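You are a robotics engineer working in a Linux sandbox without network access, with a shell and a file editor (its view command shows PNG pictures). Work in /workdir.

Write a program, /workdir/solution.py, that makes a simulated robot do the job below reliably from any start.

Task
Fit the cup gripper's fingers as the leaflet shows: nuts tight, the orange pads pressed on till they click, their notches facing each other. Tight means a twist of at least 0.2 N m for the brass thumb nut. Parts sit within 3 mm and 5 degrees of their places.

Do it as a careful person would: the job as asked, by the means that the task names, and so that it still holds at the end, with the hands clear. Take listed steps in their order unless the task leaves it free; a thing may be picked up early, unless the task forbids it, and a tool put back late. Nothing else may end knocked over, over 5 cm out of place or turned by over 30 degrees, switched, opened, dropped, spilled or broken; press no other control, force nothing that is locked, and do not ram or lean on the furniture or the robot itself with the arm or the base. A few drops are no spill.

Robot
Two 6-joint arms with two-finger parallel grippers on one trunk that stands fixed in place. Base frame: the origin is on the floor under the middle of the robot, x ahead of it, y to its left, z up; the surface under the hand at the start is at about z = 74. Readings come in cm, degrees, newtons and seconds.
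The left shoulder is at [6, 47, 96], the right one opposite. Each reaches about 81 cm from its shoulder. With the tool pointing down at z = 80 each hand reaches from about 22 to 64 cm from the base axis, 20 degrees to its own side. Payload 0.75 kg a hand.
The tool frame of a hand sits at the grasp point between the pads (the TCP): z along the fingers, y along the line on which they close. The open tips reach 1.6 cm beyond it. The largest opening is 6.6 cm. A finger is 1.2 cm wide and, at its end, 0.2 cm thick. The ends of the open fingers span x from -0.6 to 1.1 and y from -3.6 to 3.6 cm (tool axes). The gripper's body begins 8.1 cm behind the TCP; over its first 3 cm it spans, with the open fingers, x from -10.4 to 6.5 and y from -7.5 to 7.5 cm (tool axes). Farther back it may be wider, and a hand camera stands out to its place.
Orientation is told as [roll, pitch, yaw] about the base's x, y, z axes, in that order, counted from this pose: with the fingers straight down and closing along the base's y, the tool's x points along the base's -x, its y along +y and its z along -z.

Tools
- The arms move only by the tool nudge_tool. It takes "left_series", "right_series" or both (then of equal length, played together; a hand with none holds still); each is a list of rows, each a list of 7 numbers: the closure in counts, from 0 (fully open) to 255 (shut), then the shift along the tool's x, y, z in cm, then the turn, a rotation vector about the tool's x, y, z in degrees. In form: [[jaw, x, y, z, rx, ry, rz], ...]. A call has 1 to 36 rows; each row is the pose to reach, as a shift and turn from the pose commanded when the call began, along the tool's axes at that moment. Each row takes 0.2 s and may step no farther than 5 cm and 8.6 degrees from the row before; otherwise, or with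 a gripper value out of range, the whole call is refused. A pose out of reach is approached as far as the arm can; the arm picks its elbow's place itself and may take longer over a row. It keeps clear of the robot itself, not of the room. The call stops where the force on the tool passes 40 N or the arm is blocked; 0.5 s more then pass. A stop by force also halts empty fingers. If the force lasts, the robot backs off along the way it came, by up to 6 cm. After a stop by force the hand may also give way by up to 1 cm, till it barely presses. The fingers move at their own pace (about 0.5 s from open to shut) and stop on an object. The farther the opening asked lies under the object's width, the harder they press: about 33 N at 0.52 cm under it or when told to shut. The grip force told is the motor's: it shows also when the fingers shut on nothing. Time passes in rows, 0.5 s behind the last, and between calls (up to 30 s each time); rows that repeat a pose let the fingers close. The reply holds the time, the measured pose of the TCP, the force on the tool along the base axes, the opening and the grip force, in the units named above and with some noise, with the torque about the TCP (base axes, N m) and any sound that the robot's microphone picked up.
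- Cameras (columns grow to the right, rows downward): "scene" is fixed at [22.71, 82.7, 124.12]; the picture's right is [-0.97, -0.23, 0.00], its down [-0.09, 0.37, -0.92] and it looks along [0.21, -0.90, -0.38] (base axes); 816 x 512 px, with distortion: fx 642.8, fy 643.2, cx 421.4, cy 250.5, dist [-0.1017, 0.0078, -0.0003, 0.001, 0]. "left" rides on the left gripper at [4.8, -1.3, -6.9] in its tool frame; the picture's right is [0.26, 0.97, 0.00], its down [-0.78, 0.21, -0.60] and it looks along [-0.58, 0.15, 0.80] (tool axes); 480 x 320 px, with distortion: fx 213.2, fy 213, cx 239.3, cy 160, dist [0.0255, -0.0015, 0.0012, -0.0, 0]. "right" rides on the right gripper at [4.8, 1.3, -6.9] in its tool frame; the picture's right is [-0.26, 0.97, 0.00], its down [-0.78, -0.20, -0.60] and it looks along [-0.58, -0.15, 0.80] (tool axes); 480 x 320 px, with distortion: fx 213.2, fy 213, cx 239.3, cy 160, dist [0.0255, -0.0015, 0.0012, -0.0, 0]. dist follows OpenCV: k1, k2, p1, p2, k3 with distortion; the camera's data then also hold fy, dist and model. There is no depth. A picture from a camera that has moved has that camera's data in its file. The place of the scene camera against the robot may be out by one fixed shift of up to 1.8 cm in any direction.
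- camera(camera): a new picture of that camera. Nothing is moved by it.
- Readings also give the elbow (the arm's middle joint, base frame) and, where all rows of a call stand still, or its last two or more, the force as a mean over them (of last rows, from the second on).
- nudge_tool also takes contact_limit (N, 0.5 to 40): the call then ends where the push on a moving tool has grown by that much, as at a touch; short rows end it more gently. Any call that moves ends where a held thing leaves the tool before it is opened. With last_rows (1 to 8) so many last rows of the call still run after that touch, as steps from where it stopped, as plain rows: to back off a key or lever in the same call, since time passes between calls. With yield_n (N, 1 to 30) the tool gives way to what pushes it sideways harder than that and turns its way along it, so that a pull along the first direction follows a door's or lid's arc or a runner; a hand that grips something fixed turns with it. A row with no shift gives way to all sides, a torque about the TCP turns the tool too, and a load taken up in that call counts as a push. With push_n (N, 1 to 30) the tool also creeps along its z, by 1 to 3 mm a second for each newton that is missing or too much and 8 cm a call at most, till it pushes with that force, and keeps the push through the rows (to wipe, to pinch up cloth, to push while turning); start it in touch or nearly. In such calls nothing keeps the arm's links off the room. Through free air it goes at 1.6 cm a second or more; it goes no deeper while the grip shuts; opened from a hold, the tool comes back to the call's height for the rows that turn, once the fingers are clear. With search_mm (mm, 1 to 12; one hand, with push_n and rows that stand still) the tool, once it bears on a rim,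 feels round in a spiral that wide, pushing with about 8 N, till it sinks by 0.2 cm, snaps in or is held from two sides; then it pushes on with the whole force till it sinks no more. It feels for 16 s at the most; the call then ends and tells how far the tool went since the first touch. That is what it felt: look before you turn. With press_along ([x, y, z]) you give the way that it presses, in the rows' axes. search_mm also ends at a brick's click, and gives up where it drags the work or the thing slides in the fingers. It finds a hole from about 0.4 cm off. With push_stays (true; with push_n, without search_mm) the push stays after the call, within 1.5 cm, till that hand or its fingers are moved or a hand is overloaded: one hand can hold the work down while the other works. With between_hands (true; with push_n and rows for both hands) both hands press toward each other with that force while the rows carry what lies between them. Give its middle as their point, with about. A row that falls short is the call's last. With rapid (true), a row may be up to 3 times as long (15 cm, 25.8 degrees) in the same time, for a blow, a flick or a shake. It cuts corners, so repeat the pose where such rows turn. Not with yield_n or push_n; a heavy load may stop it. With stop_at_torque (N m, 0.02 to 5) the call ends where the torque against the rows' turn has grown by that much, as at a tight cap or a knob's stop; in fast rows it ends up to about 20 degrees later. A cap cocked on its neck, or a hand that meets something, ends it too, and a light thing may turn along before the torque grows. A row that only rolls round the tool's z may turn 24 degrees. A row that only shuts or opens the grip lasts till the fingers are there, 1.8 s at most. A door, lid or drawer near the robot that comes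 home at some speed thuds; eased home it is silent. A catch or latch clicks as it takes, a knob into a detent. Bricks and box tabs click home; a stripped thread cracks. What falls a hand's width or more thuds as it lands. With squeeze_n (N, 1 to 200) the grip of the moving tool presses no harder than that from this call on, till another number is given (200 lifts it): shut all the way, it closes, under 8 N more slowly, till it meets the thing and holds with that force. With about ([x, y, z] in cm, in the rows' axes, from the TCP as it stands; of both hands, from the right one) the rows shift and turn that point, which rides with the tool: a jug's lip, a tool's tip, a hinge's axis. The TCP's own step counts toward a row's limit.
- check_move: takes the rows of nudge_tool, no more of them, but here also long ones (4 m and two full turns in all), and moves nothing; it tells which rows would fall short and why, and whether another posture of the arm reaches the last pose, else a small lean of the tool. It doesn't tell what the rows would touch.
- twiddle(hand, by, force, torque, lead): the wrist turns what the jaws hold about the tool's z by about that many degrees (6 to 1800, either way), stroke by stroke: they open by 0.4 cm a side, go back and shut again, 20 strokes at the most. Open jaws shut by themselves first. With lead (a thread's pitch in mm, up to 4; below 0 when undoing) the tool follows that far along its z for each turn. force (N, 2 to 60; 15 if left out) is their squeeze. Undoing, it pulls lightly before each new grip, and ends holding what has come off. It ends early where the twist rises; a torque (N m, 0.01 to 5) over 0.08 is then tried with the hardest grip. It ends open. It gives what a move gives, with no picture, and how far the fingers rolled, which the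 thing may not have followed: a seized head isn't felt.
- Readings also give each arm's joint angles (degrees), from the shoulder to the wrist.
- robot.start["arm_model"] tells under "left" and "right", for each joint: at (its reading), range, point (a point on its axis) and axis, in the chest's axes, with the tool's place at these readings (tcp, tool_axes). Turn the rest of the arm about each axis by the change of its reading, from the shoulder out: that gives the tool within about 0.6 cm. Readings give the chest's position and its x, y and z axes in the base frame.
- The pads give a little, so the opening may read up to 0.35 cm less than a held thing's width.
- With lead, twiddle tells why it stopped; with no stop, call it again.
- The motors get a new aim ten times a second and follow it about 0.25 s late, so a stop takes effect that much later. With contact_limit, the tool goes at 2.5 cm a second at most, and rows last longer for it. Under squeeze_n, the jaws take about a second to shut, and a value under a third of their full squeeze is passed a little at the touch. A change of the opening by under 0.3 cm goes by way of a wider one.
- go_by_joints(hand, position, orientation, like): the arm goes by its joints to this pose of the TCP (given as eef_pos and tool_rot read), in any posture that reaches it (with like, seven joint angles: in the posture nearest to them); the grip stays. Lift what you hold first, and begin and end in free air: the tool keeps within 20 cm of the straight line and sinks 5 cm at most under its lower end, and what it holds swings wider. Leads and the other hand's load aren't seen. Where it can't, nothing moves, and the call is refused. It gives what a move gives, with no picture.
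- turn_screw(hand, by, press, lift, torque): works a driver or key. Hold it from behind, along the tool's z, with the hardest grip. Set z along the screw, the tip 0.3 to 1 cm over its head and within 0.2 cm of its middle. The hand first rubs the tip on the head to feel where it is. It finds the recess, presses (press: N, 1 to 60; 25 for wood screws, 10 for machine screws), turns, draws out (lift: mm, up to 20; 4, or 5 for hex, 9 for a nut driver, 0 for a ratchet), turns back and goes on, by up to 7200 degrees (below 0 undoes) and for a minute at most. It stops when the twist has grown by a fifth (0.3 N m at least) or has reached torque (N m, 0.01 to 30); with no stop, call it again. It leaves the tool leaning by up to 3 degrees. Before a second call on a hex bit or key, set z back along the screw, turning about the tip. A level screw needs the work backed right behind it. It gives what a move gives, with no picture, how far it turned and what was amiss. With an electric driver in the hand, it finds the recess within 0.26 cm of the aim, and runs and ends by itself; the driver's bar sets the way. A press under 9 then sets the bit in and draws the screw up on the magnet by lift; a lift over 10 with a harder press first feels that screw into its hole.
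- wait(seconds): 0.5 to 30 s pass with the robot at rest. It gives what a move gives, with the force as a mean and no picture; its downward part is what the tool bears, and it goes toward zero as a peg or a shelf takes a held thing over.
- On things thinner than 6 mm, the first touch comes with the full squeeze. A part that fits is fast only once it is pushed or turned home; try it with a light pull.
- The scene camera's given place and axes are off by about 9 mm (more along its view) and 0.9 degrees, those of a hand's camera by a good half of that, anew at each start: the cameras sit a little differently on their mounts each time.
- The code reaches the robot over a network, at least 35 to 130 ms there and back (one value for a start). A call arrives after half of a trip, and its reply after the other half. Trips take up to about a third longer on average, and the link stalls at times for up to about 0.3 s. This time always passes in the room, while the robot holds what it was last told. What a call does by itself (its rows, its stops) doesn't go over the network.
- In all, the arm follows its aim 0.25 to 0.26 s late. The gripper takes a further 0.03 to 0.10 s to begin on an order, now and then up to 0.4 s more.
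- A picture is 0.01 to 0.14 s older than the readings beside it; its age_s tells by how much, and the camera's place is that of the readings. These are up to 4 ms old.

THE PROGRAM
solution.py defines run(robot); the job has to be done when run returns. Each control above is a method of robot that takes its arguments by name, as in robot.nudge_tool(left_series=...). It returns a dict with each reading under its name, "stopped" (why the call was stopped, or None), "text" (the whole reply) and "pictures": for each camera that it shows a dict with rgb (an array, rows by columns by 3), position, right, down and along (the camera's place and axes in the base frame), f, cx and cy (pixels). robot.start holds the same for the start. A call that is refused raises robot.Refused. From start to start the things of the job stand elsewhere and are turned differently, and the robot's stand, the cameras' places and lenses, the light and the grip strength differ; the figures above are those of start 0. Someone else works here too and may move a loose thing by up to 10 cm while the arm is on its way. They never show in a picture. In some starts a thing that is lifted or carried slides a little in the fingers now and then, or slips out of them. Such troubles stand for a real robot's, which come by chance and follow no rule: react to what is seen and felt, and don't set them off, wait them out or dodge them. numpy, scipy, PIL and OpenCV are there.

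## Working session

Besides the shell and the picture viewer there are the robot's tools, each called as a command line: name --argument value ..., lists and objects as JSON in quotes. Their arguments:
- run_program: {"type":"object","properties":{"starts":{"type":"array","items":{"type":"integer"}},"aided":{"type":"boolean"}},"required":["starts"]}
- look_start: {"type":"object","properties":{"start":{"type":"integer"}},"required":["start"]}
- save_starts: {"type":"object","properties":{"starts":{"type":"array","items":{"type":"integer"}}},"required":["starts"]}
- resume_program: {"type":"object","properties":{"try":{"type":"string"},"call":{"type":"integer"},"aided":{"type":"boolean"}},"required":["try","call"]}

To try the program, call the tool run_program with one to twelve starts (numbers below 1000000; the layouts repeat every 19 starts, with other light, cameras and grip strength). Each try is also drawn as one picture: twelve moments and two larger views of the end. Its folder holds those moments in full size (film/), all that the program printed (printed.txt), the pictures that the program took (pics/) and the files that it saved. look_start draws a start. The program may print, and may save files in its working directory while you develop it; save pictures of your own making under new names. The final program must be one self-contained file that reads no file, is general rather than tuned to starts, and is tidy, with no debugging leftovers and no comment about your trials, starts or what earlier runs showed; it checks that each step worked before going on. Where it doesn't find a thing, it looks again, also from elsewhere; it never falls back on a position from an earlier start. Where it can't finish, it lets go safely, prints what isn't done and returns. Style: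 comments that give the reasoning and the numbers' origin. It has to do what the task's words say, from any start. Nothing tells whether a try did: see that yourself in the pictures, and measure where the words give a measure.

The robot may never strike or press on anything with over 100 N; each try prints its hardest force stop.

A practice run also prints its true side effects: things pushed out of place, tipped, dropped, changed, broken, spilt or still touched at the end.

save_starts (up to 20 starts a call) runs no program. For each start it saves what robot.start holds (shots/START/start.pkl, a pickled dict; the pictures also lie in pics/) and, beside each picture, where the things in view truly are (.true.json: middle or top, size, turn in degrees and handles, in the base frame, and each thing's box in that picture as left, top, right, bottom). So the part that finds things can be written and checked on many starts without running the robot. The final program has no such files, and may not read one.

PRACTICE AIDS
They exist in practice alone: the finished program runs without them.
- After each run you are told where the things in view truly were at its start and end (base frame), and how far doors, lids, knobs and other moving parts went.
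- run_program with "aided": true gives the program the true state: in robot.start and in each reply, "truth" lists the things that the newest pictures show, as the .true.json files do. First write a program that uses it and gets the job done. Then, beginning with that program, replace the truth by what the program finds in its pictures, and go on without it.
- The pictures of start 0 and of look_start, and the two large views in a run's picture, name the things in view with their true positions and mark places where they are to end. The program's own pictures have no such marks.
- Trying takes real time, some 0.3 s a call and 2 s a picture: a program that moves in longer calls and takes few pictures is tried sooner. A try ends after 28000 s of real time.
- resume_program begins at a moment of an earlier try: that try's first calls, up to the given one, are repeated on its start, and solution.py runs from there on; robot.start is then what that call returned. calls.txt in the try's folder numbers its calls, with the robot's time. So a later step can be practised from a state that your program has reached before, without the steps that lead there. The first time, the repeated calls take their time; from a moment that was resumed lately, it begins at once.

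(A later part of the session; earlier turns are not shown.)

```bash
cd /workdir; ls; ls src dev; wc -l src/*.py; cat dev/build.sh; cat dev/hooks.py
```

```text
__pycache__
dev
pics
runs
shots
solution.py
src
start0
dev:
ba1.py
ba2.py
build.sh
carve.py
dim.json
dry.py
err1.py
fit0.py
fits2.pkl
hand1.py
hooks.py
kin0.py
kin1.py
layouts.pkl
lib.py
load.py
mk_lay.py
mock.py
mont.py
none.py
old
play1.py
play2.py
play3.py
plot.py
replay.py
scat.py
sum.sh
t_body.py
t_body2.py
t_chroma.py
t_dow.py
t_dow2.py
t_dow3.py
t_dump.py
t_ekf.py
t_find0.py
t_hand.py
t_hard.py
t_hard2.py
t_hard3.py
t_hard4.py
t_hard5.py
t_leaf.py
t_nb.py
t_nut.py
t_plan.py
t_play.py
t_play2.py
t_play3.py
t_replay.py
t_riv.py
t_riv2.py
t_search.py
t_shots.py
t_sock.py
t_turns.py
t_way.py
top.py
vis0.py
x10.py
x5.py
x6.py
x7.py
x8.py
x9.py
zoom.py

src:
a_geometry.py
b_models.py
c_vision.py
d_search.py
e_arm.py
f_cell.py
g_grips.py
h_job.py
   200 src/a_geometry.py
   207 src/b_models.py
   435 src/c_vision.py
   102 src/d_search.py
    98 src/e_arm.py
   307 src/f_cell.py
   251 src/g_grips.py
   372 src/h_job.py
  1972 total
#!/bin/bash
cd /workdir; cat src/*.py > solution.py; if [ -n "$1" ]; then cat dev/hooks.py "$@" >> solution.py; fi; python3 -m py_compile solution.py && wc -l solution.py


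# ======== development hooks (not in the final program)
import pickle, time, traceback, sys, json, warnings, builtins
warnings.filterwarnings('ignore','Gimbal')
np.set_printoptions(suppress=True,linewidth=220,precision=2)
LIMIT=2200; LOG=open('log.txt','w'); REC=[]; FITS=[]; T0=time.time(); NOW={'t':0,'n':0,'truth':{}}
def log(*a):
    builtins.print('[%d %.0f]'%(NOW['n'],NOW['t']),*a,file=LOG,flush=True)
def print(*a):
    log('!!',*a)
    if sys.exc_info()[0]: log('!! at',' < '.join(f.name for f in traceback.extract_tb(sys.exc_info()[2])[::-1]))
    builtins.print(*a)
class Spy:
    def __init__(s,r): s.r=r; s.start=r.start; s.Refused=r.Refused; NOW['truth']=r.start.get('truth')
    def __getattr__(s,name):
        def call(**kw):
            o=getattr(s.r,name)(**kw); NOW['n']+=1; NOW['t']=o.get('time_s',NOW['t'])
            if NOW['t']>LIMIT: raise SystemExit('time limit')
            if o.get('truth'):
                NOW['truth']=o['truth']
                for nm in {x['name'] for x in o['truth']}:
                    L=[x for x in o['truth'] if x['name']==nm]
                    if len(L)>1: SEEN[nm]=L
            REC.append((name,kw,{k:v for k,v in o.items() if k!='pictures'}))
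            extra=[l for l in o['text'].split('\n') if l and not l.startswith(('time_s','left_','right_','chest','left joints','right joints','truth'))]
            if name!='camera':
                h=kw.get('hand') or ('left' if 'left_series' in kw else 'right')
                log('  ',name[:5],h[0],len(kw.get(h+'_series',[])),{k[:5]:v for k,v in kw.items() if 'series' not in k and k!='hand'} or '',o.get(h+'_eef_pos'),'F',o.get(h+'_ft_force'),'M',o.get(h+'_moment'),'w',o.get(h+'_grip_width'),*extra,*([o['stopped']] if o['stopped'] and not any(o['stopped'] in e for e in extra) else []))
            elif o.get('heard'): log('   heard',o['heard'])
            return o
        return call
def dots(im,uv,col,s):
    for u in uv: cv2.circle(im,(int(round((u[0]+.5)*s*4-2)),int(round((u[1]+.5)*s*4-2))),3,col,-1,cv2.LINE_AA,2)
_fit=Map.fit
def _logfit(self,p,t,*a,**k):
    f=_fit(self,p,t,*a,**k); f.kind=(t.kind.upper() if t is self.target else t.kind) if t else 'jaws'; FITS.append(f); return f
Map.fit=_logfit
_study=Map.study
def _logstudy(self,camera,*a,**k):
    NOW['pic']=a[0]; NOW['opening']=a[1] if len(a)>1 else None
    FITS.clear(); p=_study(self,camera,*a,**k); s=2; p.raw=a[0]; p.opening=NOW['opening']
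    log('  pic',camera[0],' '.join('%s:%d/%.2f/%.1f/%.1f'%(f.kind[:2],f.count,f.match,f.blur,f.surprise) for f in FITS if f.match and (f.kind.isupper() or f.kind=='body' or not f.good)))
    im=cv2.resize(p.rgb[...,::-1].clip(0,255).astype(np.uint8),None,fx=s,fy=s,interpolation=cv2.INTER_CUBIC)
    for f in FITS:
        if f.match and f.kind!='jaws': dots(im,f.pixels[f.hits],(0,255,0),s); dots(im,f.pixels[~f.hits],(0,0,255),s)
    cv2.imwrite('fit_%03d_%s.jpg'%(NOW['n'],camera),im); return p
Map.study=_logstudy
def deg(R): return np.degrees(Rotation.from_matrix(R[:3,:3]).as_euler('xyz'))
NAMES={'dowel':'steel dowel','finger':'gripper finger','nut':'brass thumb nut','pad':'finger pad','block':'dowel block'}
def tell(m,t):
    c=m.middle(t); tr=[x for x in NOW['truth'] or [] if x['name']==NAMES.get(t.kind)]; x=min(tr,key=lambda x:length(c-x['centre'])) if tr else None
    return '%s %s %s %s'%(t.kind,t.holder or '',c,deg(m.pose(t)).round(1))+(' TRUE %s %s %s'%(x['centre'],x['yaw'],x['tilt']) if x and length(c-x['centre'])<5 else '')
def show(m):
    for t in m.things: log('   ',tell(m,t))
class Pk(pickle.Pickler):
    def persistent_id(s,o):
        if isinstance(o,Spy): return ('robot',)
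        if isinstance(o,type) and globals().get(o.__name__) is o: return ('g',o.__name__)
        if isinstance(o,Shape): return next((('s',k) for k,v in SHAPES.items() if v is o),None)
        if isinstance(o,np.ndarray) and o.size>100000: return ('none',)
def load_job(path,robot):
    class U(pickle.Unpickler):
        def persistent_load(s,p): return robot if p[0]=='robot' else globals()[p[1]] if p[0]=='g' else SHAPES[p[1]] if p[0]=='s' else None
    NOW['n'],job=U(open(path,'rb')).load(); return job
def wrap(cls,name,before=None,after=None):
    f=getattr(cls,name)
    def g(self,*a,**k):
        if before: before(self,*a,**k)
        r=f(self,*a,**k)
        if after: after(self,r,*a,**k)
        return r
    setattr(cls,name,g)
def _lean(T): return np.degrees(np.arccos(-T[2,2].clip(-1,1)))
def _save(j,kind): Pk(open('state_%03d.pkl'%NOW['n'],'wb')).dump((NOW['n'],j)); log('== advance',kind,'cpu %.0f'%time.process_time())
wrap(Job,'advance',_save)
wrap(Cell,'take_stock',None,lambda c,r:show(c.map))
wrap(Cell,'find',lambda c,k:log('= find',k),lambda c,r,k:log('= found',tell(c.map,c.things(k)[-1])) if r else log('= notfound',k,[(x['centre'],x['yaw'],x['tilt']) for x in SEEN.get(NAMES[k],[])]))
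wrap(Cell,'forget',lambda c,t:log('= forget',tell(c.map,t)))
wrap(Map,'rethink',None,lambda m,r,t,*a:r and log('= rethink',tell(m,t)))
SEEN={}
wrap(Cell,'confirm',None,lambda c,r,t,*a:log('= confirm',r,tell(c.map,t)))
def _searched(c,r,k,pics,spots,*a,**kw):
    log('  search',k,'%.2f'%r[0],None if r[1] is None else (place(r[1],[SHAPES[k].middle])[0],r[1][2,:3]))
    if NOW['n']>40: pickle.dump(dict(kind=k,pics=[(p.camera,p.raw,p.pose,p.opening,p.robot_parts[0][1]) for p in pics],spots=spots,others=[(o.kind,c.map.pose(o)) for o in c.map.things],truth=SEEN.get(NAMES[k]),now=NOW['truth']),open('search_%03d.pkl'%NOW['n'],'wb'))
wrap(Cell,'search',None,_searched)
wrap(Job,'pick',lambda j,m:log('= pick',m.hand,tell(j.map,m.thing),'cost %.1f'%m.cost,'pinch',m.point,m.width,'lean %.0f'%_lean(j.map.pose(m.thing)@m.twin@m.hold),'skew %.0f'%(length(m.squaring)/DEG),'station',None if m.stations is None else m.stations[0,:3,3]))
wrap(Job,'still_held',None,lambda j,r,t:log('    held',tell(j.map,t),'in hand',place(j.map.frames[t],[t.shape.middle])[0],j.map.frames[t][:3,2]))
wrap(Job,'insert',lambda j,t,s:log('= insert',t.kind,j.seat(t.kind,s)[:3,3]),lambda j,r,t,s:log('= inserted',tell(j.map,t),np.array(j.offset(t,j.seat(t.kind,s)))*[1,1,1/DEG]))
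wrap(Job,'set_down',lambda j,t,*s:log('= set_down',t.kind),lambda j,r,t,*s:log('= set',tell(j.map,t)))
wrap(Job,'slide_home',lambda j,t,g,e:log('    slide from',np.array(j.offset(t,g()))*[1,1,1/DEG]),lambda j,r,t,g,e:log('    slid to',np.array(j.offset(t,g()))*[1,1,1/DEG]))
wrap(Job,'tighten',lambda j,t:log('= tighten',tell(j.map,t)),lambda j,r,t:log('= tightened',tell(j.map,t),j.offset(t,j.seat('nut',t.side))[1]))
wrap(Planner,'swing',None,lambda p,r,*a:log('= swing',r[0],'lean %.0f'%_lean(r[1][0]),len(r[1])*7.5))
wrap(Job,'stroke',None,lambda j,r,n,h,T,tq,fast:log('    stroke',tq,r[0],'%.0f deg'%(r[1]*360),[(t['centre'][2],t['yaw']) for t in NOW['truth'] or [] if 'nut' in t['name'] and length(j.map.middle(n)-t['centre'])<4]))
wrap(Job,'inspect',None,lambda j,r,t,s,*a:log('= inspect',r,tell(j.map,t),np.array(j.offset(t,j.seat(t.kind,s)))*[1,1,1/DEG]))
DUMP=[]
_chk=Map.check
def chk(self,p,t):
    if t is self.target and p.camera!='scene':
        e,eff=self.in_view(p,t); back=invert(self.camera(p))
        DUMP.append(dict(n=NOW['n'],rgb=NOW['pic'],kind=t.kind,held=t.holder,expected=e,spread=eff@self.spread@eff.T,mount=self.frames[p.camera,'mount'],opening=NOW['opening'],others=[(o.kind,back@self.pose(o)) for o in self.things if o is not t],truth=NOW['truth'],camera=self.camera(p)))
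    _chk(self,p,t)
Map.check=chk
RESUME=None
_run=run
def run(robot):
    robot=Spy(robot)
    try:
        if RESUME:
            job=load_job(RESUME,robot); Cell.take_stock=lambda c:None; Job.__init__=lambda j,r:vars(j).update(vars(job))
        _run(robot)
    except BaseException: log(traceback.format_exc()); builtins.print(traceback.format_exc()[-300:])
    finally: pickle.dump(REC,open('rec.pkl','wb')); pickle.dump(DUMP,open('dump.pkl','wb')); log('real %.0f s cpu %.0f s'%(time.time()-T0,time.process_time()))
```

```bash
cd /workdir; cat src/a_geometry.py src/b_models.py
```

```text
"""Fits a cup gripper's dowels, fingers, thumb nuts and pads in the leaflet's order.

The joints are soft and their readings are degrees off, so the program calibrates itself as it
goes: it fits edge models of all things to its pictures, and one Kalman filter holds the things'
poses together with the errors of arms and cameras. Grips and ways are planned on that map, and
each step is checked in a new picture. Units are cm and radians; poses are 4x4 frames.
"""
import collections
import functools
import itertools

import cv2
import numpy as np
from scipy.spatial import ConvexHull, cKDTree
from scipy.spatial.transform import Rotation

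DEG = np.pi / 180
X, Y, Z = 0, 1, 2
UP = np.array([0.0, 0.0, 1.0])
TABLE = 74.0  # from the task; the map is tied to it, and the arms' heights are calibrated to suit


# ------------------------------------------------------------------------------------- geometry

def shift(x=0.0, y=0.0, z=0.0):
    """Translations; like spin, it takes arrays and then returns a stack of frames."""
    pose = np.zeros(np.broadcast(x, y, z).shape + (4, 4)) + np.eye(4)
    pose[..., 0, 3], pose[..., 1, 3], pose[..., 2, 3] = x, y, z
    return pose


def spin(axis, angle):
    pose = np.zeros(np.shape(angle) + (4, 4)) + np.eye(4)
    j, k = (axis + 1) % 3, (axis + 2) % 3
    pose[..., j, j] = pose[..., k, k] = np.cos(angle)
    pose[..., k, j], pose[..., j, k] = np.sin(angle), -np.sin(angle)
    return pose


def invert(pose):
    back = np.zeros(pose.shape) + np.eye(4)
    back[..., :3, :3] = np.swapaxes(pose[..., :3, :3], -1, -2)
    back[..., :3, 3:] = -back[..., :3, :3] @ pose[..., :3, 3:]
    return back


def rotate(pose, vectors):
    return np.asarray(vectors, float) @ np.swapaxes(pose[..., :3, :3], -1, -2)


def place(pose, points):
    """Points (n, 3) taken through a frame, or through each frame of a stack."""
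    return rotate(pose, points) + pose[..., None, :3, 3]


def twist(six):
    """The frame of a shift and a rotation vector."""
    six = np.asarray(six, float)
    pose = shift(six[..., 0], six[..., 1], six[..., 2])
    pose[..., :3, :3] = Rotation.from_rotvec(six[..., 3:]).as_matrix()
    return pose


def untwist(pose):
    return np.concatenate([pose[..., :3, 3], Rotation.from_matrix(pose[..., :3, :3]).as_rotvec()], -1)


def adjoint(pose):
    """Turns a small twist in the frame's axes into the same motion in its parent's axes."""
    out = np.kron(np.eye(2), pose[:3, :3])
    out[:3, 3:] = np.cross(pose[:3, 3], pose[:3, :3].T).T
    return out


def length(vectors):
    return np.linalg.norm(vectors, axis=-1)


def unit(vectors):
    return vectors / (length(vectors)[..., None] + 1e-12)


def spaced(a, b, step):
    """Points from a to b, both included, at most a step apart."""
    a, b = np.asarray(a, float), np.asarray(b, float)
    return np.linspace(a, b, int(np.ceil(length(b - a) / step)) + 1)


def rectangle(x0, x1, y0, y1, z):
    return [(x0, y0, z), (x1, y0, z), (x1, y1, z), (x0, y1, z)]


def circle(x, y, z, radius, count):
    angle = np.arange(count) * 2 * np.pi / count
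    return np.c_[x + radius * np.cos(angle), y + radius * np.sin(angle), np.full(count, z)]


class Shape:
    """A thing as convex solids, for clearance and hiding, and as the edges that a camera sees."""

    def __init__(self):
        self.planes, self.corners, self.barrels = [], [], []
        self.wire = np.zeros((0, 3))  # points along the solids' edges
        self.ends, self.edge_ids = np.zeros((0, 2, 3)), np.zeros(0, int)

    def solid(self, bottom, top):
        """The hull of two outlines with as many corners each."""
        corners = np.array([*bottom, *top], float)
        self.corners.append(corners)
        self.planes.append(np.unique(ConvexHull(corners).equations.round(5), axis=0))
        wire = [spaced(a, b, 0.6) for a, b in self.sides(bottom, top)]
        self.wire = np.unique(np.vstack([self.wire, *wire]).round(3), axis=0)
        return self

    @staticmethod
    def sides(bottom, top):
        return [*zip(bottom, np.roll(bottom, 1, 0)), *zip(top, np.roll(top, 1, 0)), *zip(bottom, top)]

    def curve(self, points):
        """One edge, kept as short pieces."""
        self.ends = np.vstack([self.ends, np.stack([points[:-1], points[1:]], 1)])
        self.edge_ids = np.r_[self.edge_ids, np.full(len(points) - 1, len(self.edge_ids))]
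        return self

    def lines(self, pairs):
        for a, b in pairs:
            self.curve(spaced(a, b, max(0.12, length(np.subtract(b, a)) / 60))[1:-1])
        return self

    def ring(self, x, y, z, radius):
        points = circle(x, y, z, radius, max(20, int(40 * radius)))
        return self.curve(np.vstack([points, points[:1]]))

    def box(self, x0, x1, y0, y1, z0, z1, edges=True):
        bottom, top = rectangle(x0, x1, y0, y1, z0), rectangle(x0, x1, y0, y1, z1)
        return self.solid(bottom, top).lines(self.sides(bottom, top) if edges else [])

    def barrel(self, x, y, z0, z1, radius, edges=True):
        if edges:
            self.barrels.append((x, y, z0, z1, radius))
        return self.solid(circle(x, y, z0, radius, 12), circle(x, y, z1, radius, 12))

    def middle(self):
        return (self.wire.min(0) + self.wire.max(0)) / 2

    def radius(self):
        return length(self.wire - self.middle).max()

    def lowest(self, poses):
        return place(poses, np.vstack(self.corners))[..., 2].min(-1)

    def distance(self, points):
        """How far points lie outside (a little less near corners); negative inside."""
        return np.min([(points @ p[:, :3].T + p[:, 3]).max(-1) for p in self.planes], axis=0)

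    def entry(self, eye, rays, grow=0.0):
        """The multiple of each ray at which it first enters the shape; infinite for a miss."""
        first = np.full(len(rays), np.inf)
        for planes in self.planes:
            slope = planes[:, :3] @ rays.T + 1e-12
            t = (grow - planes[:, :3] @ eye - planes[:, 3])[:, None] / slope
            enter, leave = np.where(slope < 0, t, 0).max(0), np.where(slope > 0, t, np.inf).min(0)
            first = np.where(enter < leave, np.minimum(first, enter), first)
        return first

    def hides(self, eye, points, grow=-0.02, short=0.05):
        """Whether the shape, grown a little, stands before the points by more than short."""
        return self.entry(eye, points - eye, grow) < 1 - short / length(points - eye)

    def outline(self, eye, pitch):
        """Points, directions and numbers of the edges seen from eye, about pitch (an angle) apart."""
        ends, ids = [self.ends], [self.edge_ids]
        for x, y, z0, z1, radius in self.barrels:
            bearing = np.arctan2(eye[1] - y, eye[0] - x)
            graze = np.arccos(radius / max(radius, np.hypot(eye[0] - x, eye[1] - y)))
            for angle in (bearing - graze, bearing + graze):
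                side = (x + radius * np.cos(angle), y + radius * np.sin(angle))
                points = spaced((*side, z0 + 0.1), (*side, z1 - 0.1), 0.12)
                ids.append(np.full(len(points) - 1, sum(map(len, ends))))
                ends.append(np.stack([points[:-1], points[1:]], 1))
        ends, ids = np.vstack(ends), np.concatenate(ids)
        steps = np.cumsum(length(unit(ends[:, 1] - eye) - unit(ends[:, 0] - eye))) // pitch
        keep = np.flatnonzero(np.diff(steps, prepend=0))
        keep = keep[~self.hides(eye, ends[keep].mean(1))] if self.planes else keep
        return ends[keep].mean(1), unit(ends[keep, 1] - ends[keep, 0]), ids[keep]


def clearance(shape, poses, other, other_pose, enough=4.0):
    """The gap between a shape at each of the poses and another one, counted up to enough."""
    between = invert(other_pose) @ poses
    gap = np.full(len(poses), enough)
    near = other.distance(place(between, [shape.middle]))[:, 0] < shape.radius + enough
    if near.any():
        gap[near] = np.minimum(other.distance(place(between[near], shape.wire)).min(1),
                               shape.distance(place(invert(between[near]), other.wire)).min(1))
    return np.minimum(gap, enough)


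# ---------------------------------------------------------------------------- models of the things
# All sizes were measured by fitting these models to close pictures from many sides. Each origin
# is the middle of the underside, with z up.

JAW_TOP, HOLE_Y, STUD_Y, STUD_TOP = 9.95, 6.2, 11.0, 13.3  # the body; its rail runs along y
HOLE_DEPTH = 1.55
FOOT, POST_X, POST_TOP, FINGER_TOP = 1.15, -4.17, 6.53, 8.0  # the finger; its post is at -x
DOWEL_HOLE_X, STUD_HOLE_X = -1.57, 3.23
DOWEL_LENGTH, NUT_HEIGHT, PAD_HEIGHT = 4.4, 1.6, 3.0
SOCKET_X = 0.4  # in the pad's underside, behind its middle


def body_shape():
    shape = Shape().box(-5.5, 5.5, -8.0, 8.0, 0.0, 0.6).barrel(0, 0, 0.6, 3.3, 4.2, edges=False)
    shape.box(-3.53, 3.53, -5.89, 5.89, 3.3, 6.43).box(-2.73, 2.73, -13.13, 13.13, 6.43, 8.4)
    for side in (1, -1):
        shape.box(-1.79, 1.79, side * 2.42, side * 12.69, 8.4, JAW_TOP)
        shape.ring(0, side * HOLE_Y, JAW_TOP, 0.63).barrel(0, side * STUD_Y, JAW_TOP, STUD_TOP, 0.38)
    return shape


def finger_shape():
    profile = [(-4.85, 0), (4.85, 0), (4.85, FOOT), (-3.49, FOOT), (-3.49, POST_TOP), (-4.85, POST_TOP)]
    shape = Shape().lines(Shape.sides(*[[(x, y, z) for x, z in profile] for y in (-1.6, 1.6)]))
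    shape.box(-4.85, 4.85, -1.6, 1.6, 0, FOOT, edges=False)
    shape.box(-4.85, -3.49, -1.6, 1.6, 0, POST_TOP, edges=False)
    shape.box(-4.55, -3.77, -1.0, 1.0, POST_TOP, 7.73)  # the tang, up to its chamfer
    shape.solid(rectangle(-4.55, -3.77, -1.0, 1.0, 7.73), rectangle(-4.35, -3.97, -0.8, 0.8, FINGER_TOP))
    return shape.ring(DOWEL_HOLE_X, 0, FOOT, 0.63).ring(STUD_HOLE_X, 0, FOOT, 0.47)


def pad_shape():
    """The notch is at -x. Only the socket tells the underside from the top."""
    half = [(-0.61, 0), (-1.5, 1.41), (-1.5, 1.7), (1.5, 1.7)]
    profile = half + [(x, -y) for x, y in half[:0:-1]]
    socket = rectangle(SOCKET_X - 0.44, SOCKET_X + 0.44, -1.06, 1.06, 0)
    shape = Shape().lines(Shape.sides(*[[(x, y, z) for x, y in profile] for z in (0, PAD_HEIGHT)]))
    shape.lines(zip(socket, np.roll(socket, 1, 0)))
    for side in (1, -1):
        shape.solid(*[[(x, side * y, z) for x, y in half + [(1.5, 0)]] for z in (0, PAD_HEIGHT)])
    return shape


def nut_shape():
    """A knurled wheel on a serrated collar."""
    shape = Shape().barrel(0, 0, 0.4, NUT_HEIGHT, 1.33).barrel(0, 0, 0, 0.4, 1.15, edges=False)
    for z, radius in ((NUT_HEIGHT, 1.32), (NUT_HEIGHT, 0.5), (0.4, 1.32), (0, 1.16), (0, 0.5)):
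        shape.ring(0, 0, z, radius)
    return shape


def dowel_shape():
    """Chamfered at both ends. Its flat top is what shows best, since its sides mirror all round them."""
    shape = Shape().barrel(0, 0, 0.14, DOWEL_LENGTH - 0.14, 0.59).ring(0, 0, 0.14, 0.59)
    for end, rim in ((0, 0.14), (DOWEL_LENGTH, DOWEL_LENGTH - 0.14)):
        shape.solid(circle(0, 0, end, 0.45, 12), circle(0, 0, rim, 0.59, 12)).ring(0, 0, end, 0.45)
    return shape


def block_shape():
    return Shape().box(-5.0, 5.0, -2.2, 2.2, 0, 2.2).ring(-2.8, 0, 2.2, 0.69).ring(2.8, 0, 2.2, 0.69)


def leaflet_shape():
    """A board that leans back along x from its foot, with the room of its stand behind it."""
    face = [(0, -21.08, 0.3), (0, 21.08, 0.3), (14.93, 21.08, 26.5), (14.93, -21.08, 26.5)]
    shape = Shape().lines(zip(face, np.roll(face, 1, 0)))
    return shape.solid(face, [(15.2, y, z) for _, y, z in face])


SHAPES = {"body": body_shape(), "leaflet": leaflet_shape(), "block": block_shape(), "finger": finger_shape(),
          "pad": pad_shape(), "nut": nut_shape(), "dowel": dowel_shape()}
ROUND = ("dowel", "nut")  # alike from all sides

# Points well inside each kind, where its colour must show from any side.
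CORES = {"body": [(0, 0, 5)] + [(0, y, 8.4) for y in (-11, -7, -3, 3, 7, 11)],
         "leaflet": [(x, y, 1.76 * x) for x in (3, 9) for y in (0, -19, 19)],
         "block": [(x, y, 1.1) for x in (0, -4, 4) for y in (0, -1.2, 1.2)],
         "finger": [(x, 0, 0.6) for x in (0.8, -3.5, 4.2)] + [(POST_X, 0, z) for z in (2.5, 4.2, 6)],
         "pad": [(0.4, y, z) for y in (0, -1, 1) for z in (1.5, 0.6, 2.4)],
         "nut": [(0.8, 0, 0.8), (-0.8, 0, 0.8), (0, 0.8, 0.8), (0, -0.8, 0.8)],
         "dowel": [(0, 0, z) for z in (2.2, 0.6, 1.4, 3.0, 3.8)]}


def resting(kind, turn):
    """A kind turned as given on a table at height 0, with its first core over the origin."""
    return shift(*-place(turn, CORES[kind])[0, :2], -SHAPES[kind].lowest(turn) * (turn[2, 2] < 1)) @ turn


def rests(kind):
    """The ways a kind can lie on a table, upright first."""
    tips = {"dowel": [(Y, 90)], "nut": [(Y, 90), (X, 180)], "pad": [(X, 90), (X, -90), (Y, 90), (Y, -90), (X, 180)],
            "finger": [(X, 90), (X, -90), (Y, -90), (Y, 142.2)]}  # the last stands on tang and toe
    return [resting(kind, spin(axis, angle * DEG)) for axis, angle in [(X, 0)] + tips.get(kind, [])]


def lookalikes(kind, pose):
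    """The poses that fill about the same room: a pad is nearly a cube, a nut nearly a cylinder."""
    shape, turns = SHAPES[kind], {"pad": Rotation.create_group("O"), "nut": Rotation.create_group("C2", "X")}
    if kind not in turns:
        return pose[None]
    poses = pose @ shift(*shape.middle) @ twist(np.pad(turns[kind].as_rotvec(), ((0, 0), (3, 0)))) @ shift(*-shape.middle)
    return shift(z=shape.lowest(pose) - shape.lowest(poses)) @ poses


# The robot's hand in the tool frame. A finger's tip is 0.97 wide, with its middle 0.29 off the TCP.
TIP_Z, TIP_X, FULL_OPENING = 1.63, 0.29, 6.6
EMPTY = 0.3  # shut jaws read 0; on the thinnest pinch they read 0.5 or more
PAD_Z = 1.0  # the middle of what the fingertips hold, along the tool


@functools.lru_cache(None)
def jaws_shape(opening):
    shape, gap = Shape(), opening / 2
    for side in (1, -1):
        tip = rectangle(-0.2, 0.77, side * (gap - 0.02), side * (gap + 0.24), TIP_Z)
        waist = rectangle(-2.22, 2.1, side * (gap + 0.55), side * (gap + 2.65), -4.0)
        root = rectangle(-2.3, 2.2, side * (gap + 0.55), side * (gap + 2.9), -8.1)
        shape.solid(tip, waist).solid(waist, root)
    return shape


def palm_shape(camera_y):
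    """Slide, hand camera, housing with its bracket, and wrist; the task gives the outer bounds."""
    shape = Shape()
    for box in ((-2.2, 2.2, -7.5, 7.5, -10.5, -8.1), (4.3, 6.5, camera_y - 1.1, camera_y + 1.1, -8.9, -6.7),
                (-10.4, -5.5, -2.3, 2.3, -14.2, -9.5), (-5.5, 2.4, -2.0, 2.0, -14.5, -10.5), (-3.0, 3.0, -3.0, 3.0, -23.0, -14.5)):
        shape.box(*box, edges=False)
    return shape


def open_jaws_outline():
    """The three edges of each open finger that its own camera sees against the background."""
    shape, gap = Shape(), FULL_OPENING / 2
    near, far = np.array([0.771, gap - 0.017, TIP_Z]), np.array([-0.194, gap - 0.017, TIP_Z])
    edges = ((near, far, 0.85), (far, np.array([-2.223, gap + 0.546, -4.0]), 0.9),
             (near + (0, 0.255, 0), np.array([1.709, gap + 2.216, -3.0]), 0.75))
    for a, b, part in edges:
        for side in (1, -1):
            shape.lines([(a * (1, side, 1), (a + part * (b - a)) * (1, side, 1))])
    return shape


PALMS, OPEN_JAWS = {"left": palm_shape(-1.3), "right": palm_shape(1.3)}, open_jaws_outline()
# The robot keeps its hands out of its own stand: a slab, and a pedestal under each shoulder. These
# are the bounds that check_move gives, with 1.7 cm added for the error of the readings.
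STAND = Shape().box(-20, 19.2, -70, 70, 60, 84.6, edges=False)
for _y in (47, -47):
    STAND.barrel(6, _y, 80, 95, 12, edges=False)
# The room of the benches to either side, in the body's frame: trays and loose parts, leaflet, work.
NEIGHBOURS = Shape()
for _y, (_x, _near, _top) in itertools.product((1, -1), ((-40, 47, 8), (6, 52, 27), (-40, 70, 25))):
    NEIGHBOURS.box(_x, 40, _y * _near, _y * 120, -10, _top, edges=False)


def jaws(opening):
    return jaws_shape(round(float(opening) * 20) / 20)


# ---------------------------------------------------------------------------- the arms' geometry
# Link lengths as in robot.start["arm_model"]. The six moving joints are counted alike for both
# arms: swing, shoulder, elbow, forearm roll, wrist bend and tool roll.

UPPER_ARM, FOREARM, HAND = (5.96, 0.0, 30.0), 30.0, 19.975
# Some degrees inside the joints' ranges, and clear of the stretched elbow and straight wrist.
JOINT_LOW = np.array([-170, -100, 30, -165, 12, -168]) * DEG
JOINT_HIGH = np.array([170, 67, 170, 165, 122, 168]) * DEG
SLACK = np.array([3, 2, 10, 5, 6, 6]) * DEG  # how much of that margin a move may use, though no plan does


def links(joints):
    """The frames at the six joints and of the tool, counted from the shoulder."""
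    q = np.moveaxis(np.asarray(joints), -1, 0)
    steps = (spin(Z, q[0]), spin(Y, q[1]), shift(*UPPER_ARM) @ spin(Y, q[2]),
             shift(z=FOREARM) @ spin(Z, q[3]), spin(Y, q[4]), spin(Z, q[5]), shift(z=HAND))
    return list(itertools.accumulate(steps, np.matmul))


def joints_for(tool):
    """The inverse of links, elbow up. Out of reach the elbow comes out stretched."""
    wrist = tool[..., :3, 3] - HAND * tool[..., :3, 2]
    span, upper, crook = length(wrist), length(UPPER_ARM), np.arctan2(UPPER_ARM[0], UPPER_ARM[2])
    swing = np.arctan2(wrist[..., 1], wrist[..., 0])
    rise = np.arccos(np.clip((upper ** 2 + span ** 2 - FOREARM ** 2) / (2 * upper * span), -1, 1))
    shoulder = np.arccos(wrist[..., 2] / span) - rise - crook
    elbow = np.arccos(np.clip((span ** 2 - upper ** 2 - FOREARM ** 2) / (2 * upper * FOREARM), -1, 1)) + crook
    rest = invert(spin(Z, swing) @ spin(Y, shoulder + elbow)) @ tool
    return np.stack([swing, shoulder, elbow, np.arctan2(rest[..., 1, 2], rest[..., 0, 2]),
                     np.arccos(rest[..., 2, 2].clip(-1, 1)), np.arctan2(rest[..., 2, 1], -rest[..., 2, 0])], -1)


def joint_twists(joints):
    """Columns: the twist, at the shoulder, of a turn of each joint."""
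    frames = links(joints)
    return np.array([adjoint(frame)[:, 3 + axis] for frame, axis in zip(frames, (Z, Y, Y, Z, Y, Z))]).T


def within_reach(joints, slack=0):
    return ((joints > JOINT_LOW - slack) & (joints < JOINT_HIGH + slack)).all(-1)


def tool_reading(reply, hand):
    pose = shift(*reply[hand + "_eef_pos"])
    pose[:3, :3] = Rotation.from_euler("xyz", reply[hand + "_tool_rot"], degrees=True).as_matrix()
    return pose @ spin(Y, np.pi)
```

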